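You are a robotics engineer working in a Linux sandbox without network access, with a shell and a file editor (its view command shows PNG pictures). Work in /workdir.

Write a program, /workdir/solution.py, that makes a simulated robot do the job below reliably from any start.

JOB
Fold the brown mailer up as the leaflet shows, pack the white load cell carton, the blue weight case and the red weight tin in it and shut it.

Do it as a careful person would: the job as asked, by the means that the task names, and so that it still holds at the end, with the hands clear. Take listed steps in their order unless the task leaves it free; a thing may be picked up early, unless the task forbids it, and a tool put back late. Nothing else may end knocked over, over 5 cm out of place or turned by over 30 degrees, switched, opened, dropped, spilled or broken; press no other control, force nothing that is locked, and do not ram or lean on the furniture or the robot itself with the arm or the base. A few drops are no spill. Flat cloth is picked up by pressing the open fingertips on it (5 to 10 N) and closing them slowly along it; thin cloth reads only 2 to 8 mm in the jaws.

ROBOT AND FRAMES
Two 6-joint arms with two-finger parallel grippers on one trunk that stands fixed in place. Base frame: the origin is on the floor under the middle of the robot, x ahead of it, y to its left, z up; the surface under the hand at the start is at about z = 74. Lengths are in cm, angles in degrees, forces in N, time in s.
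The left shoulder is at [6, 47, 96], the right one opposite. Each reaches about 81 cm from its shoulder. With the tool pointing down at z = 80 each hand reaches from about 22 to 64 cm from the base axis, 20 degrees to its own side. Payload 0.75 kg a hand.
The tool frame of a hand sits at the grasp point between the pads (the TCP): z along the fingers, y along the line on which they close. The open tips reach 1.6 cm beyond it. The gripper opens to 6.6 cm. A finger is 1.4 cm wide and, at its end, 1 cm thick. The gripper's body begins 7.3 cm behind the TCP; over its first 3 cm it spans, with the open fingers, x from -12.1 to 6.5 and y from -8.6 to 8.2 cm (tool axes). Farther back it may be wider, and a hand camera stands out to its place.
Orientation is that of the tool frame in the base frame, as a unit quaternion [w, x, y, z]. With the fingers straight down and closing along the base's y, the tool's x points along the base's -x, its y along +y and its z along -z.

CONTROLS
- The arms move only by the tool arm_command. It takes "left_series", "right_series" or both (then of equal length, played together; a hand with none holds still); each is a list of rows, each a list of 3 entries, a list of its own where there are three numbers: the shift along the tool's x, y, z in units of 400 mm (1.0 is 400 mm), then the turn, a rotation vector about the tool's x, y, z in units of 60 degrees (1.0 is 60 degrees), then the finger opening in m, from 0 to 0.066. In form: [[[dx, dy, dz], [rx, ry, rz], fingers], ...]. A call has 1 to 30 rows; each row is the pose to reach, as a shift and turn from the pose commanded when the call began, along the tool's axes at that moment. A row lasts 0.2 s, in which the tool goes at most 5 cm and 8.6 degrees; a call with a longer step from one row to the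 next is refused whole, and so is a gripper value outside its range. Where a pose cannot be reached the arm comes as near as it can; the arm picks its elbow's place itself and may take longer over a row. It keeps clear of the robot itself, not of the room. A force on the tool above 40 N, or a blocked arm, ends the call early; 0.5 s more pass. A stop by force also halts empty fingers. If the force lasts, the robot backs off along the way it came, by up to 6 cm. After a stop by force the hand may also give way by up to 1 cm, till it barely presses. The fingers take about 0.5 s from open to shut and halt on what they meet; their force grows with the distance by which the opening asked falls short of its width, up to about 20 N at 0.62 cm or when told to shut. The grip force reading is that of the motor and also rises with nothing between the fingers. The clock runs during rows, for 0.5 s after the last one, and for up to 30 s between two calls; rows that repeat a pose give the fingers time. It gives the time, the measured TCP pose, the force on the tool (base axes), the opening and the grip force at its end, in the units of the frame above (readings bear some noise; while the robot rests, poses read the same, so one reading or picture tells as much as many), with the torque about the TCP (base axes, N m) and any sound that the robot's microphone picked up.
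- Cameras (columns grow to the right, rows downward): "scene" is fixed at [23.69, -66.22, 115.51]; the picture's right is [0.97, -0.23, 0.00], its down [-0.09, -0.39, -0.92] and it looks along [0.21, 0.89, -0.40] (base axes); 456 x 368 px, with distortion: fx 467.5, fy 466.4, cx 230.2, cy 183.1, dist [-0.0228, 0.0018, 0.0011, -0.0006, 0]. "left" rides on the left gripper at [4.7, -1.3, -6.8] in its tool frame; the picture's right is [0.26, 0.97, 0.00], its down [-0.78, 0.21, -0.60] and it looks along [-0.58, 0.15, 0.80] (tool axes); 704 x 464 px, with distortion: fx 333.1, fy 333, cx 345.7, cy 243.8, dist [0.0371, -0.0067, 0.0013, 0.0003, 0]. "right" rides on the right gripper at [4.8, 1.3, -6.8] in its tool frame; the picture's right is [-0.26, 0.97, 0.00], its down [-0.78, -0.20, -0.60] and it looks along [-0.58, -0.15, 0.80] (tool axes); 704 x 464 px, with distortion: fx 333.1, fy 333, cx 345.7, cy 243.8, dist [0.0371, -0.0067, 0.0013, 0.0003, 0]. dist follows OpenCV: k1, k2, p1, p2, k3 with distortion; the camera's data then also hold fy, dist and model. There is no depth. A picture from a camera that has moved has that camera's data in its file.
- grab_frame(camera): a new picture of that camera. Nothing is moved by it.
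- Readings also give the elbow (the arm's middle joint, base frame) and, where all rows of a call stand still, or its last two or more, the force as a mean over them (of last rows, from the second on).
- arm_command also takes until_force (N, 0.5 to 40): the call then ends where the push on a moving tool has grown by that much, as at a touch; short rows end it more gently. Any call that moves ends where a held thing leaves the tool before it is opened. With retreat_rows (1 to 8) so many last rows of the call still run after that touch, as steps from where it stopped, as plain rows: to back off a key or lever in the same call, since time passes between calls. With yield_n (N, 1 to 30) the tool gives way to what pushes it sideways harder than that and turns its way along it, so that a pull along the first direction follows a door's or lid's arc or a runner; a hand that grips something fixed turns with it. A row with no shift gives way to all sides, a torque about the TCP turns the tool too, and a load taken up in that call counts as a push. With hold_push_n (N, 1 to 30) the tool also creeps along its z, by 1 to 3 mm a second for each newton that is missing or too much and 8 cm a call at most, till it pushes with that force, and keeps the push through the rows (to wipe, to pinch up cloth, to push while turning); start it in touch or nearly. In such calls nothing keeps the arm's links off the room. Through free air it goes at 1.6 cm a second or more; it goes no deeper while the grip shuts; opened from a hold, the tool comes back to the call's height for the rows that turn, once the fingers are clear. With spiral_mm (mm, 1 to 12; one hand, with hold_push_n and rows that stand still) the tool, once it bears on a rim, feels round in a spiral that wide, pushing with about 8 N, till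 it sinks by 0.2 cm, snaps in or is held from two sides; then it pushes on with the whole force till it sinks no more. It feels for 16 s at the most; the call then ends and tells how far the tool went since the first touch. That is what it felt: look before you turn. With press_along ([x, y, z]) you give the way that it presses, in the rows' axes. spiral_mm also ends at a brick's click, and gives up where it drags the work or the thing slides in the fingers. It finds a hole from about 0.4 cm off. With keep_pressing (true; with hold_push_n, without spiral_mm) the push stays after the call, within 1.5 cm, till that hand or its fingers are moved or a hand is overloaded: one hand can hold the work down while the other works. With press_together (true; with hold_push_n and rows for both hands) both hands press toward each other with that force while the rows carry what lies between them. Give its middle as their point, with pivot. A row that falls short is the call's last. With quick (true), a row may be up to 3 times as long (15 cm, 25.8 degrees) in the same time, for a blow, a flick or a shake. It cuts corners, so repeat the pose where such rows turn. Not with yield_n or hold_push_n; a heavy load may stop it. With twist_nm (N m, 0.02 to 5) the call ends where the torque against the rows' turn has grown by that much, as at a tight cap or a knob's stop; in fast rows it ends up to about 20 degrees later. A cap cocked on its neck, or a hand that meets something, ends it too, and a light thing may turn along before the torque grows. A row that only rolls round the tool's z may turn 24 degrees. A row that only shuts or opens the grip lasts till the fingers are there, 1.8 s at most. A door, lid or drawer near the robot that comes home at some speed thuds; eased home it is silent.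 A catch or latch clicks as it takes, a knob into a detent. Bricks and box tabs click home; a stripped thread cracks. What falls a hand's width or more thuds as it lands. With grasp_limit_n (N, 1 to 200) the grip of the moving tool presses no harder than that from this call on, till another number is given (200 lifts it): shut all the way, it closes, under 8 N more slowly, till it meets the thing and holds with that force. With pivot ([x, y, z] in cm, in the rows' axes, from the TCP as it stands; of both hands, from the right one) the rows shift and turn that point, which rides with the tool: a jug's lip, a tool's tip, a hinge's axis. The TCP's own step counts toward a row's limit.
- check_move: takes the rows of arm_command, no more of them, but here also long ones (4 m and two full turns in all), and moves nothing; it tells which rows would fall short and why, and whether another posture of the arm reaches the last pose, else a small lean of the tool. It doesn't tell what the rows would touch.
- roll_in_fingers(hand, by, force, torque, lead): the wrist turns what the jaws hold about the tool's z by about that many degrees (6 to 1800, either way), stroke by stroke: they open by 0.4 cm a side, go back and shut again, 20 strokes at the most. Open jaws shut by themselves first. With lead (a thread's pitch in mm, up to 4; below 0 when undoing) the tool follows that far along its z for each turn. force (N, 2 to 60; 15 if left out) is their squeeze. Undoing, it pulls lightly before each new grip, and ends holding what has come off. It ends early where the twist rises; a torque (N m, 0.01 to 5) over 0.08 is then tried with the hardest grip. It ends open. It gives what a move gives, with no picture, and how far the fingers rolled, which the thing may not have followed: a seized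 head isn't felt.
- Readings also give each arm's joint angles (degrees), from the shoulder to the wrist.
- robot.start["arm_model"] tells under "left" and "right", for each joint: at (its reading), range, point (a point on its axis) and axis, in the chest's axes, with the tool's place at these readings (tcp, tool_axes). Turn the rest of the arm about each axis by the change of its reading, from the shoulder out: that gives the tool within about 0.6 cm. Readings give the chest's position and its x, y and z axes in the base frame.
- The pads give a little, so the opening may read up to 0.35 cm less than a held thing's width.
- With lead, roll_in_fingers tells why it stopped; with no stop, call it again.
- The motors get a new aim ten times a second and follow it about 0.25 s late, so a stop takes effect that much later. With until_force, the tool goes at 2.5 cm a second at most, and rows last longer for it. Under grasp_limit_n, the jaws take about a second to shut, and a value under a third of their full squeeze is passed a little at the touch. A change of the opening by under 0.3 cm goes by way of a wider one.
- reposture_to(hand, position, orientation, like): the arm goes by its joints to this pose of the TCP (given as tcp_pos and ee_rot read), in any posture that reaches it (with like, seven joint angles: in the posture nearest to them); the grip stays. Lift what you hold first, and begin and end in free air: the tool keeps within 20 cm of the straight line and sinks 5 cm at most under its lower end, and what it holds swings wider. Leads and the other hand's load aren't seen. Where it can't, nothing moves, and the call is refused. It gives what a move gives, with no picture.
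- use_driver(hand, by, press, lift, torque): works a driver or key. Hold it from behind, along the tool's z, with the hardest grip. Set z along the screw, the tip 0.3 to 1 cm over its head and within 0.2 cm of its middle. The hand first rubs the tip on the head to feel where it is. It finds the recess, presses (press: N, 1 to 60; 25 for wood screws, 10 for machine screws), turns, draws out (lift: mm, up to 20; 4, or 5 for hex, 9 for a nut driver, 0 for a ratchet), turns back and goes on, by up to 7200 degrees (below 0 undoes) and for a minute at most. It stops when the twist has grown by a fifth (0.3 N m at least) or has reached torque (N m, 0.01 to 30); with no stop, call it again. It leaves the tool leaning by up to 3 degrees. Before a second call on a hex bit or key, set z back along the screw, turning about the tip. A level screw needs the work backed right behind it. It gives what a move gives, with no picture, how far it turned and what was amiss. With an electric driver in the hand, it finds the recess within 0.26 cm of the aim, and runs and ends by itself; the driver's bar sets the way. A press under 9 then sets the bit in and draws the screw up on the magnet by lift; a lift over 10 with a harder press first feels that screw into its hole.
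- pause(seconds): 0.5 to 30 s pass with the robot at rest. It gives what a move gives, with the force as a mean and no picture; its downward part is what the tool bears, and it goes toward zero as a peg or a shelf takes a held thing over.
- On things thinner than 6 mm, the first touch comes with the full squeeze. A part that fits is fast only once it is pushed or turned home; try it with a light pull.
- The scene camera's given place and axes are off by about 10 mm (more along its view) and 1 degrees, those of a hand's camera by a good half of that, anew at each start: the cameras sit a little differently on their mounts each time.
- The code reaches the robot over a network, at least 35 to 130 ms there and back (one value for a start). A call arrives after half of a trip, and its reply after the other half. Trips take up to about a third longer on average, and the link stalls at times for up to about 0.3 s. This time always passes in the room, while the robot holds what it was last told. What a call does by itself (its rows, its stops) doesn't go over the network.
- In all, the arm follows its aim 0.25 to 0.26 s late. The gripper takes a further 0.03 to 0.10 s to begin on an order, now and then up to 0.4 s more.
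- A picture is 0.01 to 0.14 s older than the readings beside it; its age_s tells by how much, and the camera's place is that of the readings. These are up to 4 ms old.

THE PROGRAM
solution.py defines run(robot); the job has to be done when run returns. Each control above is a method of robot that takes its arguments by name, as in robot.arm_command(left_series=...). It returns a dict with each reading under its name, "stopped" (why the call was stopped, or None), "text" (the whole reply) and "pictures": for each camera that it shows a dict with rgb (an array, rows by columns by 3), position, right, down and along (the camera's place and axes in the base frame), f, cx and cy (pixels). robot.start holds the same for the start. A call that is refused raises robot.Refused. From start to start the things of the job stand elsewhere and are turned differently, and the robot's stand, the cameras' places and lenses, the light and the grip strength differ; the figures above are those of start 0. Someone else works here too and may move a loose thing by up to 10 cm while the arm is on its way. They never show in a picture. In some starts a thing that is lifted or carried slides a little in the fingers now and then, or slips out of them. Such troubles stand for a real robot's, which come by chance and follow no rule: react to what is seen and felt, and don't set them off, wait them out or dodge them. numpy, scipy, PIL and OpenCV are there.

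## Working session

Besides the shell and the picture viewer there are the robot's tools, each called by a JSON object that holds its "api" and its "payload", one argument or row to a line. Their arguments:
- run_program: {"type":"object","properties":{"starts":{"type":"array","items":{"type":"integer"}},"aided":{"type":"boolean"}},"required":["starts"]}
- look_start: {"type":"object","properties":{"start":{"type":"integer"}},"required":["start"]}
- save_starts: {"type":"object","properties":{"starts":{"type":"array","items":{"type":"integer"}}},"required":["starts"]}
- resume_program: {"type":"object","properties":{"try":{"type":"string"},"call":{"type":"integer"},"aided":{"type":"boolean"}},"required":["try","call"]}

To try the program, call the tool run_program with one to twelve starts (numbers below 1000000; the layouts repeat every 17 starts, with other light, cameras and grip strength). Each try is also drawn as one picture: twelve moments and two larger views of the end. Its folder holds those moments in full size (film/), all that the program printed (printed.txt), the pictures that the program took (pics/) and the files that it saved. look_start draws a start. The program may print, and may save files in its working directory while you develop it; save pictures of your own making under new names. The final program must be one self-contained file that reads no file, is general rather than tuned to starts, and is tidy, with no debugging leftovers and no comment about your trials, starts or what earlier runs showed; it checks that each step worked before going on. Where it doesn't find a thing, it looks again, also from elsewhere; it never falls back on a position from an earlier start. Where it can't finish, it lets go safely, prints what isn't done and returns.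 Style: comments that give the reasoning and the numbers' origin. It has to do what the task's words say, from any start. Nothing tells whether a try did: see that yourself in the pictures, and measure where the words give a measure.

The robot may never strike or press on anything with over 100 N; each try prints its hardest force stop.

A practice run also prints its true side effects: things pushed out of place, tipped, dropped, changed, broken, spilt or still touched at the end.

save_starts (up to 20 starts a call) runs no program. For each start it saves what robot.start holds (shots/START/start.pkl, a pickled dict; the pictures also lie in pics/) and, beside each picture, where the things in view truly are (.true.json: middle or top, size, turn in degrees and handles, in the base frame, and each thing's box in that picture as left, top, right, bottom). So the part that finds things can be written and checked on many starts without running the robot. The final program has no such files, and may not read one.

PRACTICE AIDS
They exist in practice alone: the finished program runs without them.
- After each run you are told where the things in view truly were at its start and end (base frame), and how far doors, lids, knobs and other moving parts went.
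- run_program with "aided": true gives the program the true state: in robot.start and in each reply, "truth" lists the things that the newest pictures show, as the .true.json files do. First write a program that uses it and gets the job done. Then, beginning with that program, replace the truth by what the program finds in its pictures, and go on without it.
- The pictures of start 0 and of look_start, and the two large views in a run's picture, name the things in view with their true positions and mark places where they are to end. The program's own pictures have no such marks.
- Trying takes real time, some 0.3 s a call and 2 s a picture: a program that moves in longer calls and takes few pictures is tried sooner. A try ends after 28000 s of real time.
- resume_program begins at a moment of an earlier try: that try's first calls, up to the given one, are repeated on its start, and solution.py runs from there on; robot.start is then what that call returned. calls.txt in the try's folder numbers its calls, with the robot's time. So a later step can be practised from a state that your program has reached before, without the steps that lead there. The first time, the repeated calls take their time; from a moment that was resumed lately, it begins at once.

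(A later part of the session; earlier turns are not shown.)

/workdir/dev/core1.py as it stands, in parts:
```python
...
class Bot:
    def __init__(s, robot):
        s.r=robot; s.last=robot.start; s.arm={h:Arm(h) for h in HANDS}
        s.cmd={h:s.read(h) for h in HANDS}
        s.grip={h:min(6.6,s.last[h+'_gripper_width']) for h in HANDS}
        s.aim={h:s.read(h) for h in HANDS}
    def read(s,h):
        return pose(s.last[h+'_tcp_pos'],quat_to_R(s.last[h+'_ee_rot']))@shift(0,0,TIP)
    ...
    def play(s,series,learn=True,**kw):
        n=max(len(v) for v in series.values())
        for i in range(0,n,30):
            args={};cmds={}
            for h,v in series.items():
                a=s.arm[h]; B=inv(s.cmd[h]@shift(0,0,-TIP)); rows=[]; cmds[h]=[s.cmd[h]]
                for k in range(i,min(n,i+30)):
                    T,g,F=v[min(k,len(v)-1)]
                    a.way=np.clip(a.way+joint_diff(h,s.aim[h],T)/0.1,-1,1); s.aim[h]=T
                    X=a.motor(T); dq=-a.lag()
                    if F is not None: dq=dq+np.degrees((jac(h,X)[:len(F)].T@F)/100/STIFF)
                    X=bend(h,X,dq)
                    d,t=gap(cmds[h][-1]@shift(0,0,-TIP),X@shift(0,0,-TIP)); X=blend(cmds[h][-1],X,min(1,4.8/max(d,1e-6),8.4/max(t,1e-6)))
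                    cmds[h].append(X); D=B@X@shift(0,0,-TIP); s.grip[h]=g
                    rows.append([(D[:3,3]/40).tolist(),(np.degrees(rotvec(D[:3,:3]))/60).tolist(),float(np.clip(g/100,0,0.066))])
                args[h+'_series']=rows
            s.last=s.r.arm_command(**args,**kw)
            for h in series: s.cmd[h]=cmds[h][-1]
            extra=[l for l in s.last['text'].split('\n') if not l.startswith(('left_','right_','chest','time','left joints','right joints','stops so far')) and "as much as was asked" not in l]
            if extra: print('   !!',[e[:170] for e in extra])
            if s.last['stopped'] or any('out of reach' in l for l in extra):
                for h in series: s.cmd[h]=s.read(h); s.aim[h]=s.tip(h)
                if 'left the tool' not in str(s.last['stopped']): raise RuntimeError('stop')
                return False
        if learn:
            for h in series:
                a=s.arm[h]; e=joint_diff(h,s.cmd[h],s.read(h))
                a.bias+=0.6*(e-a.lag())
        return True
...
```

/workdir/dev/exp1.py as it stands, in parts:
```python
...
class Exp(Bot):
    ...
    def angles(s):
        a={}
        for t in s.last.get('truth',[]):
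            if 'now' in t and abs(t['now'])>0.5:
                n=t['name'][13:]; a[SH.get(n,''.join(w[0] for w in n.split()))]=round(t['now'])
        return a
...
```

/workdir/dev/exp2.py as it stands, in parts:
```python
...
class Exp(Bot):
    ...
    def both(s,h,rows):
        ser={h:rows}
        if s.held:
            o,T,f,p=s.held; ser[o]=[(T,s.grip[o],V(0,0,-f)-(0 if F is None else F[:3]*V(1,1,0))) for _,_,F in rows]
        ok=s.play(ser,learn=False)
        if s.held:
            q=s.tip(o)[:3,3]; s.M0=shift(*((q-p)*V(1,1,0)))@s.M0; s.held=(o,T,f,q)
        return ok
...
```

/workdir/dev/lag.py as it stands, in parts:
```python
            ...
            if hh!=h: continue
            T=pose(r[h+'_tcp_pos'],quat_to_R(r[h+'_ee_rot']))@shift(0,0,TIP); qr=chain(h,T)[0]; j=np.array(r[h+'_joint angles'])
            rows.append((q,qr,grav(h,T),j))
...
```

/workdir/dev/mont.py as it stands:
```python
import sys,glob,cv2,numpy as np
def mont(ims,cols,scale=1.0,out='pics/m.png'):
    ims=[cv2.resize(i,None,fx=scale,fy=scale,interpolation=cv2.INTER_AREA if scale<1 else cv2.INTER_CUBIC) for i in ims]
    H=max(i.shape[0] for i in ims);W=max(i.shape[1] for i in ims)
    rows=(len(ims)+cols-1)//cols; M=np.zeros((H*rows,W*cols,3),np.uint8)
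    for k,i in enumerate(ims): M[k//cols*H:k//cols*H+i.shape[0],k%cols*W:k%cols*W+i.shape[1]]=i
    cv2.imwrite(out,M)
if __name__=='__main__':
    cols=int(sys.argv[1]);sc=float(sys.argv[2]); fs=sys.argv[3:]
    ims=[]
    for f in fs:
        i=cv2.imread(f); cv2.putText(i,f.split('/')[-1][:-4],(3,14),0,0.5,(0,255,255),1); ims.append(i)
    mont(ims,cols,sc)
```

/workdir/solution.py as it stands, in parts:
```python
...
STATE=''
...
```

```bash
mkdir -p /workdir/src && cd /workdir/src && cat > 10_maths.py <<'E'
"""Fold the brown mailer, pack the carton, the case and the tin in it, and shut it.

The program keeps a model of the mailer (its place and the angle of each crease) and fits it to the hand
cameras' pictures after every action. Each step is repeated until those pictures show that it worked.
Lengths are in cm, angles in degrees and forces in N. A pose is a 4 x 4 matrix, and a hand's pose is that
of its fingertips.
"""
import itertools
import math
from collections import namedtuple

import cv2
import numpy as np
from scipy import ndimage
from scipy.optimize import minimize
from scipy.sparse.csgraph import dijkstra
from scipy.spatial import cKDTree
from scipy.spatial.distance import cdist
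from scipy.spatial.transform import Rotation

HANDS = ('left', 'right')
SIDE = {'left': 1, 'right': -1}
OTHER = {'left': 'right', 'right': 'left'}
TABLE = 74.0
EX, EY, EZ = np.eye(3)


class Snag(Exception):
    """An action went otherwise than planned; the hands draw back and the step is tried again."""


class GiveUp(Exception):
    """The job cannot be finished."""


# ---------------------------------------------------------------------------------------------- geometry

def vec(*values):
    return np.array(values, float)


def unit(v):
    return v / np.maximum(np.linalg.norm(v, axis=-1, keepdims=True), 1e-9)


def cos_sin(angle):
    return math.cos(math.radians(angle)), math.sin(math.radians(angle))


def turn(rotvec):
    """The rotation matrix of a rotation vector in degrees."""
    return cv2.Rodrigues(np.radians(np.asarray(rotvec, float)))[0]


def turn_of(R):
    return np.degrees(Rotation.from_matrix(R).as_rotvec())


def pose(p, R=np.eye(3)):
    T = np.eye(4)
    T[:3, :3], T[:3, 3] = R, p
    return T


def shift(x, y, z):
    return pose((x, y, z))


def flat_pose(x, y, heading):
    return pose((x, y, TABLE), turn(EZ * heading))


def twist(v):
    """A small correction: three angles, then three lengths."""
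    return pose(v[3:], turn(v[:3]))


def inv(T):
    return pose(-T[:3, :3].T @ T[:3, 3], T[:3, :3].T)


def apply(T, points):
    return np.asarray(points, float) @ T[:3, :3].T + T[:3, 3]


def blend(A, B, s):
    return pose(A[:3, 3] + (B[:3, 3] - A[:3, 3]) * s, A[:3, :3] @ turn(turn_of(A[:3, :3].T @ B[:3, :3]) * s))


def gap(A, B):
    """The distance and the angle between two poses."""
    c = (np.trace(A[:3, :3].T @ B[:3, :3]) - 1) / 2
    return np.linalg.norm(A[:3, 3] - B[:3, 3]), math.degrees(math.acos(np.clip(c, -1, 1)))


def wrap(angle):
    return (angle + 180) % 360 - 180


def tool(yaw=0, lean=0, towards=0):
    """Fingers down and turned by yaw; then the hand leans so that its body goes towards that bearing."""
    c, s = cos_sin(towards)
    return turn(vec(-s, c, 0) * lean) @ turn(EZ * yaw) @ np.diag([-1.0, 1.0, -1.0])


def steps(start, end, count):
    """count even steps from start (left out) to end."""
    return np.linspace(np.asarray(start, float), np.asarray(end, float), count + 1)[1:]
E
cat > 20_arm.py <<'E'


# ---------------------------------------------------------------------------------------------- the arms

# Link lengths and the upper arm's 11.3 degree crank are those of arm_model; the tips are 1.6 past the TCP.
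TIP = 1.6
UPPER_ARM, FOREARM, HAND_LENGTH, CRANK = 30.58, 30.0, 19.97 + TIP, 11.3
# The joints' ranges, narrowed where the elbow or the wrist comes straight and the posture could flip.
JOINT_LOW = vec(-175, -104, 20, -175, 10, -175)
JOINT_HIGH = vec(175, 70, 178, 175, 126, 175)
JOINT_STIFFNESS = vec(43, 265, 227, 10, 37, 10)  # N m per radian
JOINT_SAG = vec(0, 0.16, 0.11, 0.5, 0.3, 0)  # degrees per N m of the arm's own weight
JOINT_PLAY = vec(0.09, 0.2, 0.42, 0.2, 0.2, 0.2)  # degrees that friction holds a joint back

Links = namedtuple('Links', 'origins axes tip')
Row = namedtuple('Row', 'pose grip load', defaults=(None,))


def links(hand, q):
    """The joints' origins and axes and the tips' pose, for one set of joint angles or a stack of them."""
    a = np.radians(np.moveaxis(np.asarray(q, float), -1, 0))[..., None]
    out = np.cos(a[0]) * EX + np.sin(a[0]) * EY
    up = np.broadcast_to(EZ, out.shape)
    across = np.cross(up, out)
    rise = math.radians(90 - CRANK) - a[1]
    slope = rise + math.radians(CRANK) - a[2]
    fore = out * np.cos(slope) + up * np.sin(slope)
    shoulder = np.broadcast_to(vec(6, 47 * SIDE[hand], 96), out.shape)
    elbow = shoulder + UPPER_ARM * (out * np.cos(rise) + up * np.sin(rise))
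    wrist = elbow + FOREARM * fore
    pitch = across * np.cos(a[3]) + np.cross(fore, across) * np.sin(a[3])
    z = fore * np.cos(a[4]) + np.cross(pitch, fore) * np.sin(a[4])
    y = pitch * np.cos(a[5]) + np.cross(z, pitch) * np.sin(a[5])
    tip = np.zeros(out.shape[:-1] + (4, 4))
    tip[..., :3, :] = np.stack([np.cross(y, z), y, z, wrist + HAND_LENGTH * z], -1)
    tip[..., 3, 3] = 1
    return Links(np.stack([shoulder, shoulder, elbow, wrist, wrist, wrist], -2),
                 np.stack([up, across, across, fore, pitch, z], -2), tip)


def solve(hand, T):
    """The joint angles, elbow up and wrist bent, for one pose or a stack of them."""
    def angle(a, b, axis):
        return np.arctan2((np.cross(a, b) * axis).sum(-1), (a * b).sum(-1))

    z = T[..., :3, 2]
    d = T[..., :3, 3] - HAND_LENGTH * z - vec(6, 47 * SIDE[hand], 96)
    reach = np.linalg.norm(d, axis=-1)
    out = unit(d * vec(1, 1, 0))
    rise = np.arcsin(d[..., 2] / reach) + np.arccos(
        np.clip((UPPER_ARM ** 2 + reach ** 2 - FOREARM ** 2) / (2 * UPPER_ARM * reach), -1, 1))
    fore = unit(d - UPPER_ARM * (out * np.cos(rise)[..., None] + EZ * np.sin(rise)[..., None]))
    slope = np.arctan2(fore[..., 2], (fore * out).sum(-1))
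    pitch = unit(np.cross(fore, z))
    q = np.stack([np.arctan2(d[..., 1], d[..., 0]), -rise, rise - slope, angle(np.cross(EZ, out), pitch, fore),
                  angle(fore, z, pitch), angle(pitch, T[..., :3, 1], z)], -1)
    return np.degrees(q) + vec(0, 90 - CRANK, CRANK, 0, 0, 0)


def joint_margin(q):
    return np.minimum(q - JOINT_LOW, JOINT_HIGH - q).min(-1)


def joint_torques(L, point, force):
    return (np.cross(point - L.origins, force) * L.axes).sum(-1) / 100


class Arm:
    """One arm: what has been learnt about its errors, and where it was last sent."""

    def __init__(self, hand, reading):
        self.hand = hand
        self.offset, self.base = np.zeros(6), np.eye(4)  # how far the readings lie from the truth
        self.way = np.zeros(6)  # the side from which friction holds each joint back, -1 to 1
        self.bias = np.zeros(6)  # the part of the joints' lag that the model misses
        self.command, self.q, self.grip = reading, solve(hand, reading), 6.6

    def joints(self, T):
        """The joint readings at which the tips truly are at T."""
        return solve(self.hand, inv(self.base) @ T) - self.offset

    def place(self, q):
        return self.base @ links(self.hand, q + self.offset).tip

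    @property
    def aim(self):
        return self.place(self.q)

    def lead(self, q, load=None):
        """The pose to command so that the soft joints come to rest at q while the tips exert load."""
        self.way = np.clip(self.way + (q - self.q) / 0.1, -1, 1)
        self.q = q
        L = links(self.hand, q)
        # The upper arm, the forearm and the hand weigh about 8 N each.
        centres = [(L.origins[1] + L.origins[2]) / 2, (L.origins[2] + L.origins[3]) / 2,
                   apply(L.tip, (-1.5, 0, 9.5 - HAND_LENGTH))]
        weight = sum(joint_torques(L, centre, -8 * EZ) * (np.arange(6) < carriers)
                     for centre, carriers in zip(centres, (2, 3, 6)))
        play = JOINT_PLAY + vec(0, 0.09, 0, 0, 0, 0) * abs(weight)
        ahead = play * self.way - JOINT_SAG * weight - self.bias
        if load is not None:
            torque = joint_torques(L, L.tip[:3, 3], load[:3])
            if len(load) == 6:
                torque = torque + L.axes @ load[3:] / 100
            ahead = ahead + np.degrees(torque / JOINT_STIFFNESS)
        return links(self.hand, q + ahead).tip


class Hands:
    """Moves the two hands through true poses in the base frame."""

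    def __init__(self, robot):
        self.robot, self.reply, self.heard = robot, robot.start, ''
        self.arm = {hand: Arm(hand, self.reading(hand)) for hand in HANDS}
        self.unsure = set(HANDS)  # hands whose commanded pose is known only roughly

    def reading(self, hand):
        w, x, y, z = self.reply[hand + '_ee_rot']
        return pose(self.reply[hand + '_tcp_pos'], Rotation.from_quat([x, y, z, w]).as_matrix()) @ shift(0, 0, TIP)

    def joints(self, hand):
        return solve(hand, self.reading(hand))

    def tip(self, hand):
        return self.arm[hand].place(self.joints(hand))

    def aim(self, hand):
        return self.arm[hand].aim

    def width(self, hand):
        return self.reply[hand + '_gripper_width']

    def wait(self, seconds):
        self.reply = self.robot.pause(seconds=seconds)

    def anchor(self, hand):
        """Rows count from the commanded pose, which no reading gives; one absolute move makes it known."""
        arm = self.arm[hand]
        T = arm.lead(arm.q)
        x, y, z, w = Rotation.from_matrix(T[:3, :3]).as_quat()
        try:
            self.reply = self.robot.reposture_to(hand=hand, position=apply(T, (0, 0, -TIP)).tolist(),
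                                                 orientation=[w, x, y, z], like=self.reply[hand + '_joint angles'])
        except self.robot.Refused:
            return
        arm.command = T
        self.unsure.discard(hand)

    def encode(self, hand, rows):
        """Rows of true poses as rows of arm_command."""
        arm, back, encoded = self.arm[hand], shift(0, 0, -TIP), []
        origin = inv(arm.command @ back)
        for row in rows:
            T = arm.lead(arm.joints(row.pose), row.load)
            distance, angle = gap(arm.command @ back, T @ back)
            # A row may go 5 cm and 8.6 degrees; what is cut off here is made up in the next one.
            arm.command = blend(arm.command, T, 1 / max(1, distance / 4.7, angle / 8.4))
            arm.grip = float(np.clip(row.grip, 0, 6.6))
            step = origin @ arm.command @ back
            encoded.append([(step[:3, 3] / 40).tolist(), (turn_of(step[:3, :3]) / 60).tolist(),
                            min(arm.grip / 100, 0.066)])
        return encoded

    def play(self, series, free=False, **options):
        """Play rows for one hand or both. Returns False where something left the fingers on the way.

        In free air the joints' remaining lag is learnt at the end; in touch it would be the load's.
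        """
        count = max(len(rows) for rows in series.values())
        for first in range(0, count, 30):
            span = range(first, min(count, first + 30))
            calls = {hand + '_series': self.encode(hand, [rows[min(k, len(rows) - 1)] for k in span])
                     for hand, rows in series.items()}
            self.reply = self.robot.arm_command(**calls, **options)
            lines = self.reply['text'].split('\n')
            self.heard += ' '.join(line for line in lines if line.startswith('heard'))
            trouble = self.reply['stopped'] or next((line for line in lines if 'out of reach' in line), None)
            if trouble:
                for hand in series:
                    self.arm[hand].command, self.arm[hand].q = self.reading(hand), self.joints(hand)
                    self.unsure.add(hand)
                if 'left the tool' in trouble:
                    return False
                raise Snag(trouble)
        if free:
            for hand in series:
                self.arm[hand].bias += 0.6 * np.clip(self.joints(hand) - self.arm[hand].q, -1.5, 1.5)
        return True

    def line(self, hand, poses, grip=None, pace=2.0, rest=0, load=None):
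        """Rows straight through the poses at pace cm a row, and rest more rows at the last one."""
        grip = self.arm[hand].grip if grip is None else grip
        A, rows = self.aim(hand), []
        for B in poses:
            distance, angle = gap(A, B)
            count = max(1, math.ceil(max(distance / pace, angle / min(6.5, 5 * pace))))
            rows += [Row(blend(A, B, s), grip, load) for s in steps(0, 1, count)]
            A = B
        return rows + rows[-1:] * rest

    def move(self, hand, *poses, grip=None, pace=2.0, rest=0, load=None, free=False):
        return self.play({hand: self.line(hand, poses, grip, pace, rest, load)}, free)

    def jaws(self, hand, grip):
        return self.move(hand, self.aim(hand), grip=grip, rest=3)
E
cat > 30_mailer.py <<'E'


# ---------------------------------------------------------------------------------------------- the mailer

# The mailer's frame lies on the table under the middle of its floor, with X towards the lid and Y to the
# left. Panels are given as they lie in the flat blank; the sizes are the blank's own, measured in pictures.
CARD = 0.3
Panel = namedtuple('Panel', 'parent hinge axis outline')


def blank_panels():
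    def mirrored(half):
        return half + [(x, -y) for x, y in half[::-1]]

    ear = [(5.9, 8.5), (5.9, 13.2), (6.3, 13.65), (9.6, 13.65), (11.0, 11.05), (11.15, 8.5)]
    table = {  # name: parent, a point on the crease, the way outward from it, outline
        'base': (None, (0, 0), (1, 0), mirrored([(-5.65, 8.82), (5.65, 8.82)])),
        'front': ('base', (-5.65, 0), (-1, 0), mirrored([(-5.65, 8.5), (-11.35, 8.5)])),
        'back': ('base', (5.65, 0), (1, 0), mirrored([(5.65, 8.5), (11.42, 8.5)])),
        'lid': ('back', (11.42, 0), (1, 0), mirrored([(11.42, 7.7), (22.35, 7.7)])),
        'tuck': ('lid', (22.35, 0), (1, 0),
                 mirrored([(22.35, 7.25), (25.3, 7.25), (26.2, 7.07), (26.93, 6.58), (27.42, 5.85), (27.6, 4.95)]))}
    for hand in HANDS:
        for name, (parent, y, outline) in {
                'front ear': ('front', 8.5, [(-x, y) for x, y in ear]),
                'back ear': ('back', 8.5, ear),
                'outer': ('base', 8.82, [(-5.78, 8.82), (-5.78, 14.65), (5.78, 14.65), (5.78, 8.82)]),
                'top': (hand + ' outer', 14.65, [(-5.35, 14.65), (-5.35, 15.3), (5.35, 15.3), (5.35, 14.65)]),
                'inner': (hand + ' top', 15.3, [(-5.35, 15.3), (-5.05, 20.78), (5.05, 20.78), (5.35, 15.3)]),
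                'wing': ('lid', 7.7, [(11.7, 7.7), (11.75, 8.35), (12.1, 9.1), (12.7, 10.05), (14.2, 11.3),
                                      (16.25, 12.55), (20.0, 12.55), (21.75, 7.7)])}.items():
            s = SIDE[hand]
            table[f'{hand} {name}'] = (parent, (0, s * y), (0, s), [(a, s * b) for a, b in outline])
    return {name: Panel(parent, vec(*hinge, CARD / 2), np.cross(vec(*outward, 0), EZ), np.array(outline, float))
            for name, (parent, hinge, outward, outline) in table.items()}


PANELS = blank_panels()
CREASES = list(PANELS)[1:]


def frames(angles):
    """For each panel, the pose that takes its points from the flat blank to the mailer folded so."""
    result = {'base': np.eye(4)}
    for name in CREASES:
        parent, hinge, axis, _ = PANELS[name]
        R = turn(axis * angles.get(name, 0))
        result[name] = result[parent] @ pose(hinge - R @ hinge, R)
    return result


def along_outline(outline, spacing):
    """Points round a polygon, and the direction of the edge at each."""
    points, directions = [], []
    for a, b in zip(outline, np.roll(outline, -1, 0)):
        count = max(1, round(np.linalg.norm(b - a) / spacing))
        points += [a + (b - a) * (k + 0.5) / count for k in range(count)]
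        directions += [unit(b - a)] * count
    return np.array(points), np.array(directions)


def cover(outline, heights, spacing=0.8):
    """Points spread over a polygon at each of the heights."""
    grid = itertools.product(*[np.arange(low, high, spacing) for low, high in zip(outline.min(0), outline.max(0))])
    inside = [p for p in grid if cv2.pointPolygonTest(outline.astype(np.float32), p, False) > 0]
    points = np.vstack([outline, along_outline(outline, spacing)[0], *inside])
    return np.vstack([np.c_[points, np.full(len(points), z)] for z in heights])


PANEL_POINTS = {name: cover(panel.outline, [CARD / 2]) for name, panel in PANELS.items()}


class Mailer:
    """Where the mailer is believed to be, and how far each crease is folded (inward counts up)."""

    def __init__(self, place):
        self.place = vec(*place)
        self.angles = dict.fromkeys(CREASES, 0.0)

    @property
    def pose(self):
        return flat_pose(*self.place)

    def at(self, p, R=np.eye(3)):
        return self.pose @ pose(p, R)

    def frames(self, changes=None):
        """The panels' poses in the base frame, with some creases at other angles if wanted."""
        M = self.pose
        return {name: M @ F for name, F in frames({**self.angles, **(changes or {})}).items()}

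    def points(self):
        return np.vstack([apply(F, PANEL_POINTS[name]) for name, F in self.frames().items()])
E
cat > 40_space.py <<'E'


# ---------------------------------------------------------------------------------------------- free space

# Rows of x, y, z and radius in the tips' frame: balls that cover one finger (y from its pad), and the rest
# of the hand: the jaws' rail, the block that reaches to x = -11.7, the camera and the wrist.
FINGER_BALLS = np.array([(0, 0.45, -0.6, 0.75)] + [(s * x, y, z, r) for s in (1, -1) for x, y, z, r in (
    (0.5, 0.5, -1.8, 0.7), (0.9, 0.75, -3.2, 0.9), (1.2, 1.05, -4.8, 1.15), (1.5, 1.25, -6.8, 1.45))])
BODY_BALLS = np.array([(-9.2, 0, -12.9, 3.1), (-5.5, 0, -13.2, 2.3), (5.0, 0, -9.8, 2.5)]
                      + [(x, y, -10.3, 2.1) for x in (-1.2, 1.2) for y in (-6, -3, 0, 3, 6)]
                      + [(0, 0, z, 3.9) for z in (-14.5, -18, -21.6)])
FOREARM_RADIUS = 3.5
SELF_MARGIN = 2.0  # the robot itself refuses to come closer to its other arm or its stand
STAND_FRONT, STAND_TOP = 18.0, 83.0
FAR_LIMIT = 65.0  # the arms work short of the table's far side, where tall things such as the leaflet stand


def arm_balls(arm, q, grip, cargo=()):
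    """The centres (postures, balls, 3) and radii of balls round the hand, its cargo and the forearm."""
    fingers = FINGER_BALLS + vec(0, grip / 2, 0, 0)
    balls = np.vstack([BODY_BALLS, fingers, fingers * vec(1, -1, 1, 1), *cargo])
    L = links(arm.hand, np.atleast_2d(q) + arm.offset)
    hand = balls[:, :3] @ L.tip[:, :3, :3].transpose(0, 2, 1) + L.tip[:, None, :3, 3]
    wrist, elbow = L.origins[:, 3:4], L.origins[:, 2:3]
    forearm = wrist + (elbow - wrist) * steps(0, 1, 7)[:, None]
    return apply(arm.base, np.concatenate([hand, forearm], 1)), np.r_[balls[:, 3], [FOREARM_RADIUS] * 7]


class Space:
    """The room that one arm has among the obstacles' points and beside the other arm."""

    def __init__(self, arm, other, points, grip, cargo=()):
        self.arm, self.grip, self.cargo = arm, grip, cargo
        self.tree = cKDTree(points)
        centres, self.other_radii = arm_balls(other, other.q, other.grip)
        self.other_centres = centres[0]

    def clearance(self, q, body_only=False):
        """The least clearance at each posture; three degrees from a joint's end count as one cm."""
        centres, radii = arm_balls(self.arm, q, self.grip, self.cargo)
        x, z = centres[..., 0], centres[..., 2]
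        room = np.minimum(self.tree.query(centres, distance_upper_bound=9)[0] - CARD / 2, z - TABLE)
        if body_only:
            room[:, len(BODY_BALLS):-7] = 9
        other = cdist(centres.reshape(-1, 3), self.other_centres) - self.other_radii
        stand = np.hypot(np.maximum(x - STAND_FRONT, 0), np.maximum(z - STAND_TOP, 0))
        robot = np.minimum(other.min(1).reshape(x.shape), stand) - SELF_MARGIN
        room = np.minimum.reduce([room, robot, FAR_LIMIT + (z - TABLE) / 4 - x]) - radii
        # With the wrist sharply bent, the hand's block can meet its own forearm.
        own = np.linalg.norm(centres[:, :1] - centres[:, -7:], axis=-1).min(1) - radii[0] - FOREARM_RADIUS
        return np.minimum.reduce([room.min(1), own, joint_margin(np.atleast_2d(q)) / 3])

    def stride(self, qa, qb, pace=3.5):
        """Postures from qa to qb by the joints, close enough to be rows."""
        tips = self.arm.place(np.vstack([qa, steps(qa, qb, 6)]))
        distance, angle = np.max([gap(A, B) for A, B in zip(tips, tips[1:])], 0) * 6
        return steps(qa, qb, math.ceil(max(distance / pace, angle / 7.2, 0.1)))

    def route(self, goal, rng, margin=2.0):
        """Corners of a clear way to the goal: the shortest through raised and random postures, or None."""
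        ends = [self.arm.q, goal]
        nodes = list(ends)
        for q in ends:
            T = self.arm.place(q)
            nodes += [self.arm.joints(shift(0, 0, up) @ T @ shift(0, 0, -back))
                      for up, back in ((4, 0), (9, 0), (16, 0), (0, 4), (4, 8))]
        for spread in (10, 20, 35):
            bases = np.array(nodes[:12])[rng.integers(12, size=(2, 150))]
            samples = bases[0] + (bases[1] - bases[0]) * rng.random((150, 1))
            samples += rng.normal(size=(150, 6)) * spread * vec(0.7, 0.7, 0.7, 1, 1, 1.3)
            nodes += list(samples[self.clearance(samples) > margin + 1][:30])
            # A leg may be as tight as its ends are: the way begins and ends close to the work.
            needs = np.minimum(self.clearance(np.array(nodes)) - 0.15, margin)
            cost = cdist(*[np.array(nodes) * vec(1, 1, 0.8, 0.4, 0.5, 0.4)] * 2) + 6
            cost *= 1 + (margin - np.minimum.outer(needs, needs)) / 2
            barred = np.flatnonzero(needs[2:] < 0.8) + 2
            cost[barred], cost[:, barred] = 0, 0
            checked = set()
            for _ in range(120):
                after = dijkstra(cost, indices=1, return_predecessors=True)[1]
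                if after[0] < 0:
                    break
                chain = [0]
                while chain[-1] != 1:
                    chain.append(after[chain[-1]])
                for a, b in set(zip(chain, chain[1:])) - checked:
                    leg = self.stride(nodes[a], nodes[b], 1.2)
                    done = np.linalg.norm(self.arm.place(leg)[:, :3, 3] - self.arm.place(
                        np.array([nodes[a], nodes[b]]))[:, None, :3, 3], axis=-1)
                    if (self.clearance(leg) < np.minimum((needs[[a, b], None] + done / 8).min(0), margin)).any():
                        cost[a, b] = cost[b, a] = 0
                        break
                    checked.add((a, b))
                else:
                    return [nodes[k] for k in chain]
        return None
E
cd /workdir; python - <<'E'
import time
src=''.join(open(f'src/{f}.py').read() for f in('10_maths','20_arm','30_mailer','40_space')); exec(src)
np.set_printoptions(suppress=True,linewidth=170,precision=2)
rng=np.random.default_rng(0)
q=rng.uniform(JOINT_LOW/2,JOINT_HIGH/2,(5,6)); q[:,4]+=20; q[:,2]+=20
print(abs(solve('left',links('left',q).tip)-q).max(), abs(solve('right',links('right',q[0]).tip)-q[0]).max())
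m=Mailer((34,0,0)); m.angles.update({'front':84,'back':84,'lid':-47,'tuck':97})
for h in HANDS: m.angles.update({h+' '+k:90 for k in('outer','top','inner','front ear','back ear')})
A=Arm('right',m.frames()['tuck']@pose([26,-5.2,.15],turn(EZ*15)@tool(180,90,-90))@shift(0,0,-6)); B=Arm('left',pose([32,40,102],tool(-20)))
t=time.time(); S=Space(A,B,m.points(),3.5); print(time.time()-t)
G=m.frames()['right wing']@pose([17.6,-10.5,.15],turn(EZ*15)@tool(0,90,-90))@shift(0,0,-4)
for G in (G,m.at((0,14,3),tool(170,20,-90)),m.at((-8,0,3),tool(-60,10,-90))):
  print(A.q,A.joints(G),S.clearance(np.array([A.q,A.joints(G)]))); t=time.time(); r=S.route(A.joints(G),rng); print(time.time()-t,np.array(r))
t=time.time(); [A.lead(A.joints(G)) for _ in range(100)]; print(time.time()-t)
E
```

```text
186.42549728331306 186.42549728331312
0.003316640853881836
[ 23.14  31.62 112.05 111.91  61.78 -10.98] [ 14.86  50.05  90.21  86.36  81.35 -85.82] [4.04 2.35]
0.08635377883911133 [[ 23.14  31.62 112.05 111.91  61.78 -10.98]
 [  9.94  43.59 100.19  72.24  77.68 -62.45]
 [ 14.86  50.05  90.21  86.36  81.35 -85.82]]
[ 23.14  31.62 112.05 111.91  61.78 -10.98] [  62.43   74.7    16.96    9.65   70.72 -109.35] [ 4.04 -1.57]
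0.14102387428283691 [[  23.14   31.62  112.05  111.91   61.78  -10.98]
 [  48.18   41.04   43.79   21.58   73.11  -72.73]
 [  61.18   55.42   33.25    9.88   73.88 -110.11]
 [  62.43   74.7    16.96    9.65   70.72 -109.35]]
[ 23.14  31.62 112.05 111.91  61.78 -10.98] [ 65.19  38.39  87.4    5.89  45.27 121.37] [ 4.04 -0.66]
0.08349299430847168 [[ 23.14  31.62 112.05 111.91  61.78 -10.98]
 [ 63.19  33.08  81.06   9.69  45.59 123.76]
 [ 65.19  38.39  87.4    5.89  45.27 121.37]]
0.24708247184753418
```

```bash
cd /workdir && cat > src/60_job.py <<'E'


# ---------------------------------------------------------------------------------------------- the job

class Worker(Hands):
    """Moves the hands about the table and looks at it."""

    def __init__(self, robot):
        super().__init__(robot)
        self.rng = np.random.default_rng(0)
        self.mailer = None
        self.clutter = np.zeros((0, 3))

    def space(self, hand, grip=None, changes=None, cargo=()):
        arm = self.arm[hand]
        points = [self.clutter, self.mailer.points(changes)]
        return Space(arm, self.arm[OTHER[hand]], np.vstack(points), arm.grip if grip is None else grip, cargo)

    def fly(self, hand, T, grip=None, cargo=(), pace=3.5):
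        """Go to T through free air; the jaws take their new opening on the way."""
        arm = self.arm[hand]
        grip = arm.grip if grip is None else grip
        space = self.space(hand, max(grip, arm.grip), cargo=cargo)
        corners = space.route(arm.joints(T), self.rng)
        if corners is None:
            raise Snag(f'the {hand} hand has no clear way')
        path = np.vstack([space.stride(a, b, pace) for a, b in zip(corners, corners[1:])])
        arm.bias *= 0.5
        return self.play({hand: [Row(P, grip) for P in arm.place(path)] + [Row(T, grip)]}, free=True)

    def roomiest(self, hand, options, stages):
        """The option that leaves the hand most room; a stage is (pose of an option, grip, changed creases)."""
        room = np.min([self.space(hand, grip, changes).clearance(
            self.arm[hand].joints(np.array([pose_of(option) for option in options])), body_only=True)
            for pose_of, grip, changes in stages], 0)
        return options[int(np.argmax(room))], room.max()
E
sed -i 's/    def points(self):/    def points(self, changes=None):/; s/for name, F in self.frames().items()\])/for name, F in self.frames(changes).items()])/' src/30_mailer.py
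cat > dev/hooks.py <<'E'

# ======================= DEV HOOKS
import pickle,base64
np.set_printoptions(suppress=True,linewidth=170,precision=2)
CAL={'left':([0.48,-0.1,-0.64-0.25,-1.23,2.44,-0.71],[-0.21,0.14,-0.29,0.53,-0.11,-0.08-0.2]),'right':([0.54,0.63,-0.71-0.12,-1.22,-1.33,1.99],[0.46,-0.11,-0.46,-0.54,0.17,0.27])}
NAMES={'front wall':'front','back wall':'back','lid':'lid','tuck flap':'tuck'}
for _s in HANDS: NAMES.update({_s+' '+a:_s+' '+b for a,b in(('front ear','front ear'),('back ear','back ear'),('outer wall','outer'),('wall top','top'),('inner wall','inner'),('lid wing','wing'))})
SHORT={k:(k if ' ' not in k else k[0].upper()+k.split(' ',1)[1].replace('front ','f').replace('back ','b')) for k in CREASES}
class Spy:
    def __init__(s,r,n=0): s.r=r; s.n=n; s.start=r.start; s.Refused=r.Refused; s.ang={}; s.things={}; s.place=None; s.tilt=0; s.seen=set(); s.upd(r.start)
    def upd(s,r):
        s.seen=set()
        for t in r.get('truth') or []:
            s.things[t['name']]=t
            if t['name']=='brown mailer': s.place=vec(*t['centre'][:2],wrap(t['yaw']+90)); s.tilt=t['tilt']
            elif 'now' in t and t['name'][13:] in NAMES: s.ang[NAMES[t['name'][13:]]]=t['now']; s.seen.add(NAMES[t['name'][13:]])
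    def __getattr__(s,k):
        def f(**kw):
            s.n+=1; r=getattr(s.r,k)(**kw); s.upd(r)
            extra=[l for l in r['text'].split('\n') if l.startswith(('heard','stopped')) or 'out of reach' in l]
            if extra: print('   !!',s.n,[e[:150] for e in extra])
            return r
        return f
def say(w,label,h,keys=''):
    r=w.reply; s=w.robot; M=w.mailer.pose
    print(f"{r['time_s']:4.0f} {label:8s}",h[0],(inv(M)@w.tip(h))[:3,3].round(1),'e',(M[:3,:3].T@(w.tip(h)-w.aim(h))[:3,3]).round(1),'F',np.round(r[h+'_force']).astype(int),'g',round(w.width(h),1),'dM',(s.place-w.mailer.place).round(1),s.tilt,' '.join(f"{SHORT[k]}{'=' if k in s.seen else '~'}{v:.0f}" for k,v in s.ang.items() if SHORT[k] in keys.split()))
def sync(w):
    w.robot.grab_frame(camera='scene'); w.mailer.place=w.robot.place.copy(); w.mailer.angles.update(w.robot.ang)
def from_old(cls,robot):
    st=pickle.loads(base64.b64decode(STATE)); w=cls(Spy(robot,st['n'])); w.robot.ang={**{k:st['ang'].get(SHORT[k],0) for k in CREASES},**w.robot.ang}; w.mailer=Mailer((0,0,0))
    for h in HANDS:
        a=w.arm[h]; dq,bb=CAL[h]; a.offset=vec(*dq); a.base=shift(35,0,74)@twist(vec(*bb))@shift(-35,0,-74); a.command=st['cmd'][h]; a.grip=st['grip'][h]
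    sync(w); return w
def ckpt(w,name):
    d={k:v for k,v in w.__dict__.items() if k not in('robot','reply')}
    pickle.dump(dict(n=w.robot.n,ang=w.robot.ang,d=pickle.dumps(plain(d))),open(f'ck_{name}.pkl','wb')); print('CKPT',name,w.robot.n)
def plain(o):
    if isinstance(o,dict): return {k:plain(v) for k,v in o.items()}
    if isinstance(o,list): return [plain(v) for v in o]
    if type(o).__name__ in('Arm','Mailer','Thing','Table','View'): return ('@',type(o).__name__,plain({k:v for k,v in o.__dict__.items() if not(type(o).__name__=='View' and isinstance(v,np.ndarray) and v.size>5000)}))
    return o
def unplain(o):
    if isinstance(o,dict): return {k:unplain(v) for k,v in o.items()}
    if isinstance(o,list): return [unplain(v) for v in o]
    if isinstance(o,tuple) and len(o)==3 and isinstance(o[0],str) and o[0]=='@': x=object.__new__(globals()[o[1]]); x.__dict__.update(unplain(o[2])); return x
    return o
def resume(cls,robot):
    if not STATE: return cls(Spy(robot))
    st=pickle.loads(base64.b64decode(STATE)); w=cls(Spy(robot,st['n'])); w.robot.ang={**st['ang'],**w.robot.ang}; w.__dict__.update(unplain(pickle.loads(st['d']))); return w
E
cat > dev/b.sh <<'E'
#!/bin/bash
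# usage: b.sh [ckpt.pkl] < script      (dev build: src + hooks + script)
cd /workdir
{ cat src/[0-9]*.py; if [ -n "$1" ]; then echo "STATE='$(base64 -w0 $1)'"; else echo "STATE=''"; fi; cat dev/hooks.py; cat; } > solution.py
python -c "import ast;ast.parse(open('solution.py').read())"
[ -n "$1" ] && python -c "import pickle,numpy;print('resume at',pickle.load(open('$1','rb'))['n'])"
true
E
chmod +x dev/b.sh
cat > dev/lidtest.py <<'E'
K='back lid Lwing Rwing tuck'
MOUNT={'left':pose([4.72,-1.28,-8.35],turn([-31.18,-23.95,72.4])),'right':pose([4.72,1.28,-8.35],turn([-25.67,-33.34,100.8]))}
def crease(w,h,name,grasps,keys,hold=0):
    G,room=w.roomiest(h,grasps,[(lambda G,k=k:w.mailer.frames(k)[name]@G,1,k) for k in keys]); print('room',room,[i for i,g in enumerate(grasps) if g is G])
    Tof=lambda k:w.mailer.frames(k)[name]@G; T=Tof(keys[0])
    w.fly(h,T@shift(0,0,-4),grip=4.5); w.move(h,T@shift(0,0,-1),pace=1.2,free=True); w.move(h,T,rest=1); say(w,'at',h,K)
    w.jaws(h,0)
    for i,(a,b) in enumerate(zip(keys,keys[1:])):
        w.move(h,*[Tof({q:a[q]+(b[q]-a[q])*s for q in b}) for s in steps(0,1,11)],pace=1,rest=1); say(w,str(list(b.values())),h,K)
        if hold and i==len(keys)-3: w.wait(hold)
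    w.jaws(h,3); w.move(h,w.aim(h)@shift(0,0,-5),pace=1.2); sync(w); say(w,'free',h,K)
def wing(w,h):
    s=SIDE[h]; n=h+' wing'; l=w.mailer.angles['lid']
    crease(w,h,n,[pose([17.6,s*10.5,.15],turn(-EZ*s*k)@tool(0,90,90*s)) for k in(15,25,35)],[{n:max(-8,w.mailer.angles[n]),'lid':l},{n:50,'lid':l},{n:115,'lid':l+12},{n:62,'lid':l+6}])
def squeeze(w,top=165,hold=8):
    def row(h,a,l,back=0):
        s=SIDE[h]; c,sn=cos_sin(a); r=np.interp(a,[80,110],[3.3,2.7]); g=r*sn+np.interp(a,[80,100],[-.7,.3]); y=7.85+r*c+np.interp(a,[90,130],[.25,-.3])
        return Row(w.mailer.frames({'lid':l})['lid']@pose([17.3,s*y,g/2-.1-.5*(back>0)],turn(-EZ*s*25)@tool(0,90,90*s))@shift(0,0,-back),g+(back>0))
    l0=w.mailer.angles['lid']
    for h in HANDS: r=row(h,50,l0,4); w.fly(h,r.pose,r.grip)
    ks=[(50,l0,4),(50,l0,.01),(75,l0,0),(100,l0+4,0),(130,l0+8,0),(top,l0+10,0),(top,5,0),(top,50,0),(top,25,0)]
    for a,b in zip(ks,ks[1:]):
        w.play({h:[row(h,*k) for k in steps(a,b,8)] for h in HANDS}); say(w,str(np.round(b[:2])),'left',K)
    w.play({h:[row(h,*k) for k in steps(ks[-1],(95,25,0),8)]+[row(h,*k) for k in steps((95,25,.01),(85,25,7),6)] for h in HANDS}); sync(w); say(w,'free','left',K)
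def shots(w,h,n,name):
    a=unit(MOUNT[h][:3,:3]@vec(0,-.2,1)); A=turn(unit(np.cross(a,EZ))*math.degrees(math.acos(a[2]))); S=w.space(h,6.6); log=[]
    while len(log)<n:
        tilt,az,yaw,d=w.rng.uniform([15,-180,-180,22],[60,180,180,34]); R=tool(yaw,tilt,az)@A
        T=pose(apply(w.mailer.pose,(3,0,4))-d*tool(0,tilt,az)[:,2]-R@MOUNT[h][:3,3],R); q=w.arm[h].joints(T)
        if S.clearance(q)[0]<3 or abs(q-w.arm[h].q).max()>70: continue
        w.fly(h,T,6.6); p=w.robot.grab_frame(camera=h)['pictures'][h]
        log.append(dict(h=h,p=p,q={k:w.joints(k) for k in HANDS},g={k:w.width(k) for k in HANDS},place=w.robot.place,ang=dict(w.robot.ang)))
    pickle.dump(log,open(f'views_{name}.pkl','wb'))
E
{ cat dev/lidtest.py; cat <<'E'
def run(robot):
    w=from_old(Worker,robot)
    for h in HANDS: w.anchor(h); say(w,'anchor',h); print(w.joints(h)-w.arm[h].q)
    wing(w,'right'); wing(w,'left'); ckpt(w,'wings')
    shots(w,'left',2,'a'); shots(w,'right',2,'b')
    squeeze(w); ckpt(w,'squeezed'); shots(w,'left',2,'c')
    h='right'; R=tool(0,25,-90); P=lambda l,d=0: apply(w.mailer.frames({'lid':l})['lid'],(19,0,-d))+EZ*.4
    l0=w.mailer.angles['lid']; w.fly(h,pose(P(l0,3.5),R),0)
    for l,f in((l0,0),(40,1),(55,1),(68,1),(80,2),(90,3),(96,4),(98,9)): w.move(h,pose(P(l,np.interp(l,[20,70],[.6,0])),R),load=-f*EZ,pace=.5,rest=1); say(w,f'press{l:.0f}',h,K)
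    w.wait(20); w.move(h,shift(0,0,8)@w.aim(h),pace=.7); sync(w); say(w,'free',h,K); w.wait(30); say(w,'later',h,K)
E
} | dev/b.sh runs/044_start4/ck_tuck.pkl
```

```text
resume at 362
```

{"api": "resume_program", "payload": {
  "try": "runs/044_start4",
  "call": 362,
  "aided": true
}}

```text
start 4: the program crashed; ended at 837 s after 40 calls; force stops 0; side effects: order box lid is still touched; order box right dust is still touched; order box left dust is still touched; picture: runs/046_start4/film.png
truly, at the start (base frame, cm): brown mailer middle [34.8, 8.3, 74.1], turned -77.0 degrees; white load cell carton middle [52.6, -9.3, 74.8], turned 161.0 degrees; brown mailer inside top [35.2, 8.4, 74.3], turned -77.0 degrees; blue weight case middle [61.7, -8.8, 74.8], turned 97.0 degrees; red weight tin middle [54.4, -17.0, 74.8], turned -71.0 degrees; brown mailer left back ear middle [40.5, 20.9, 74.1], turned to 0.0 degrees (shut 90.0, open 0.0); brown mailer left outer wall middle [32.1, 19.8, 74.1], turned to -0.0 degrees (shut 90.0, open 0.0); brown mailer left wall top middle [31.4, 22.9, 74.1], turned to 0.0 degrees (shut 90.0, open 0.0); brown mailer back wall middle [43.1, 10.3, 74.1], turned to -0.0 degrees (shut 90.0, open 0.0); brown mailer left inner wall middle [30.6, 26.0, 74.1], turned to 0.0 degrees (shut 90.0, open 0.0); brown mailer left lid wing middle [49.1, 21.8, 74.1], turned to 0.0 degrees (shut 90.0, open 0.0); blue spacer middle [36.5, -29.0, 74.6], turned -86.0 degrees; brown mailer left front ear middle [24.1, 17.1, 74.1], turned to -0.0 degrees (shut 90.0, open 0.0); thumb nut middle [44.0, -29.0, 74.7], turned 0.0 degrees; brown mailer lid middle [51.3, 12.2, 74.1], turned to -0.0 degrees (shut 90.0, open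 0.0); brown mailer right inner wall middle [38.9, -9.4, 74.1], turned to 0.0 degrees (shut 90.0, open 0.0)
truly, at the end (base frame, cm): brown mailer middle [32.8, -0.8, 74.1], turned -83.0 degrees; white load cell carton middle [32.0, 2.5, 75.1], turned -170.0 degrees; brown mailer inside top [33.2, -0.7, 74.3], turned -83.0 degrees; blue weight case middle [61.7, -8.8, 74.8], turned 97.0 degrees; red weight tin middle [31.9, -4.0, 75.1], turned -96.0 degrees; brown mailer left lid wing middle [36.5, 5.3, 85.2], turned to 169.6 degrees (shut 90.0, open 0.0); brown mailer right lid wing middle [37.9, -5.8, 85.2], turned to 167.2 degrees (shut 90.0, open 0.0); brown mailer lid middle [37.6, -0.2, 85.2], turned to 20.7 degrees (shut 90.0, open 0.0); brown mailer left wall top middle [31.7, 7.7, 80.0], turned to 89.3 degrees (shut 90.0, open 0.0); brown mailer right wall top middle [33.9, -9.2, 80.0], turned to 79.3 degrees (shut 90.0, open 0.0); brown mailer tuck flap middle [33.8, -0.7, 89.7], turned to 93.1 degrees (shut 90.0, open 0.0); brown mailer left back ear middle [35.2, 8.1, 77.2], turned to 89.4 degrees (shut 90.0, open 0.0); brown mailer right back ear middle [37.4, -8.8, 77.2], turned to 89.5 degrees (shut 90.0, open 0.0); brown mailer left inner wall middle [31.8, 7.3, 77.1], turned to 90.0 degrees (shut 90.0, open 0.0); brown mailer right inner wall middle [33.9, -8.9, 77.2], turned to 99.8 degrees (shut 90.0, open 0.0); brown mailer left outer wall middle [31.7, 8.0, 77.1], turned to 89.5 degrees (shut 90.0, open 0.0)
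truly, parts that move: brown mailer left back ear turns from 90 (shut) to 0 (open) degrees: 0 at the start, 0 to 89.4 on the way, 89.4 at the end; brown mailer left outer wall turns from 90 (shut) to 0 (open) degrees: -0 at the start, -0 to 89.5 on the way, 89.5 at the end; brown mailer left wall top turns from 90 (shut) to 0 (open) degrees: 0 at the start, 0 to 89.4 on the way, 89.3 at the end; brown mailer back wall turns from 90 (shut) to 0 (open) degrees: -0 at the start, -0 to 84.3 on the way, 84.2 at the end; brown mailer left inner wall turns from 90 (shut) to 0 (open) degrees: 0 at the start, 0 to 90 on the way, 90 at the end; brown mailer left lid wing turns from 90 (shut) to 0 (open) degrees: 0 at the start, 0 to 171.4 on the way, 169.6 at the end; brown mailer left front ear turns from 90 (shut) to 0 (open) degrees: -0 at the start, -0 to 89.4 on the way, 89.4 at the end; brown mailer lid turns from 90 (shut) to 0 (open) degrees: -0 at the start, -53 to 20.7 on the way, 20.7 at the end
ng=8 Rwing=58
room 0.9067205822889548 [2]
 783 at       l [10.6 10.5 10.2] e [ 0.  -0.  -0.1] F [-5  4  2] g 4.5 dM [0. 0. 0.] 0 back=84 lid=-42 tuck=97 Lwing=8 Rwing=58
 788 [50, -42.1] l [ 9.4  9.5 11.6] e [-0.  0. -0.] F [ 1  0 -6] g 0.2 dM [0.1 0.  1. ] 0 back=84 lid=-44 tuck=97 Lwing=50 Rwing=58
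 794 [115, -30.1] l [ 7.7  6.4 12.4] e [-0.1 -0.1  0. ] F [-6 10  0] g 0.2 dM [0.3 0.  2. ] 0 back=84 lid=-31 tuck=93 Lwing=113 Rwing=58
 797 [62, -36.1] l [ 8.6  9.1 12.2] e [0.1 0.1 0.1] F [ 5 -6 -1] g 0.2 dM [0.2 0.2 1. ] 0 back=84 lid=-38 tuck=93 Lwing=62 Rwing=58
 800 free     l [ 7.7 10.6 16.5] e [-0.1 -0.1 -0.1] F [ 5 -5 -2] g 3.0 dM [0. 0. 0.] 0 back~84 lid=-42 tuck=93 Lwing=58 Rwing=58
CKPT wings 385
 821 [ 50. -42.] l [10.6 10.3 10. ] e [0.1 0.  0. ] F [-4  2  3] g 2.8 dM [0. 0. 0.] 0 back~84 lid=-42 tuck=93 Lwing=58 Rwing=58
 824 [ 75. -42.] l [10.1  9.1 10.4] e [ 0.2  0.1 -0.2] F [ 6 -2 -6] g 2.5 dM [-0.1  0.   0. ] 1 back~84 lid=-42 tuck=93 Lwing=66 Rwing=69
 826 [100. -38.] l [ 9.7  7.9 10.9] e [ 0.4  0.4 -0.2] F [ 4  0 -5] g 3.1 dM [-0.2  0.   1. ] 3 back=84 lid=-42 tuck=93 Lwing=91 Rwing=93
 829 [130. -34.] l [ 9.9  6.1 11.1] e [0.7 0.3 0. ] F [-1  2 -2] g 2.5 dM [ 0.  -0.1  0. ] 0 back=84 lid=-38 tuck=93 Lwing=125 Rwing=127
 832 [165. -32.] l [10.   5.  10.5] e [ 0.4  0.1 -0.2] F [-6  5  3] g 0.9 dM [-0.1  0.1  1. ] 0 back=84 lid=-35 tuck=93 Lwing=170 Rwing=165
 835 [165   5] l [ 6.5  5.1 11.8] e [ 0.4  0.1 -0. ] F [ 6 -3 -4] g 0.9 dM [-0.6  0.3  1. ] 0 back=84 lid=-1 tuck=93 Lwing=171 Rwing=167
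   !! 402 ['left hand out of reach, approached as far as the arm can: row 4 (row 4: joint 6 at its end (1 is at the shoulder); short by 0.6 cm and 3.0 degrees)']
Traceback (most recent call last):
  File "solution.py", line 627, in run
    squeeze(w); ckpt(w,'squeezed'); shots(w,'left',2,'c')
    ~~~~~~~^^^
  File "solution.py", line 611, in squeeze
    w.play({h:[row(h,*k) for k in steps(a,b,8)] for h in HANDS}); say(w,str(np.round(b[:2])),'left',K)
    ~~~~~~^^^^^^^^^^^^^^^^^^^^^^^^^^^^^^^^^^^^^^^^^^^^^^^^^^^^^^
  File "solution.py", line 292, in play
    raise Snag(trouble)
<run_path>.Snag: left hand out of reach, approached as far as the arm can: row 4 (row 4: joint 6 at its end (1 is at the shoulder); short by 0.6 cm and 3.0 degrees)
```

```bash
cd /workdir && head -8 runs/046_start4/printed.txt; sed -i 's/(top,5,0),(top,50,0),(top,25,0)\]/(top,-10,0),(top,12,0),(top,5,0)]/; s/(95,25,0),8)\]+\[row(h,\*k) for k in steps((95,25,.01),(85,25,7),6)\]/(100,3,0),8)]+[row(h,*k) for k in steps((100,3,.01),(85,3,7),6)]/' dev/lidtest.py
{ cat dev/lidtest.py; cat <<'E'
def run(robot):
    w=resume(Worker,robot)
    squeeze(w); ckpt(w,'squeezed')
    h='right'; R=tool(0,25,-70); P=lambda l,d=0: apply(w.mailer.frames({'lid':l})['lid'],(20,0,-d))+EZ*.4
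    l0=w.mailer.angles['lid']; w.fly(h,pose(P(l0,4.5),R),0)
    for l,f in ((l0,0),(20,0),(40,1),(55,1),(68,1),(80,2),(90,3),(96,4),(98,9)): w.move(h,pose(P(l,np.interp(l,[0,70],[1.1,0])),R),load=-f*EZ,pace=.5,rest=1); say(w,f'press{l:.0f}',h,K)
    w.wait(20); w.move(h,shift(0,0,8)@w.aim(h),pace=.7); sync(w); say(w,'free',h,K); w.wait(30); say(w,'later',h,K); shots(w,'left',2,'c')
E
} | dev/b.sh runs/046_start4/ck_wings.pkl
python dev/mont.py 2 1 $(ls runs/046_start4/pics/*left.png runs/046_start4/pics/*right.png | tail -6 | grep -v 000_)
```

```text
 752 anchor   l [ 4.6 22.3 19.5] e [ 0.  0. -0.] F [-1  0 -1] g 0.0 dM [0. 0. 0.] 0 
[-0.01 -0.02  0.02  0.01 -0.04 -0.12]
 753 anchor   r [ 10.8 -10.5  16. ] e [-0.  0.  0.] F [0 1 0] g 3.0 dM [0. 0. 0.] 0 
[-0.02 -0.07 -0.02 -0.22  0.07 -0.03]
room 1.2886660976310567 [0]
 759 at       r [ 11.3 -10.5   9.1] e [-0.1 -0.  -0.1] F [-3  0  1] g 4.5 dM [0. 0. 0.] 0 back=84 lid=-48 tuck=97 Lwing=8 Rwing=-24
 766 [50, -48.2] r [10.1 -9.4 11.5] e [0.1 0.1 0.2] F [ 1  1 -4] g 0.2 dM [0.1 0.  0. ] 0 back=84 lid=-48 tuck=97 Lwing=8 Rwing=49
 771 [115, -36.2] r [ 8.6 -6.4 12.3] e [0.1 0.2 0.2] F [-5 -8  0] g 0.2 dM [ 0.3  0.2 -1. ] 0 back=84 lid=-36 tuck=97 Lwing=8 Rwing=114
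resume at 385
```

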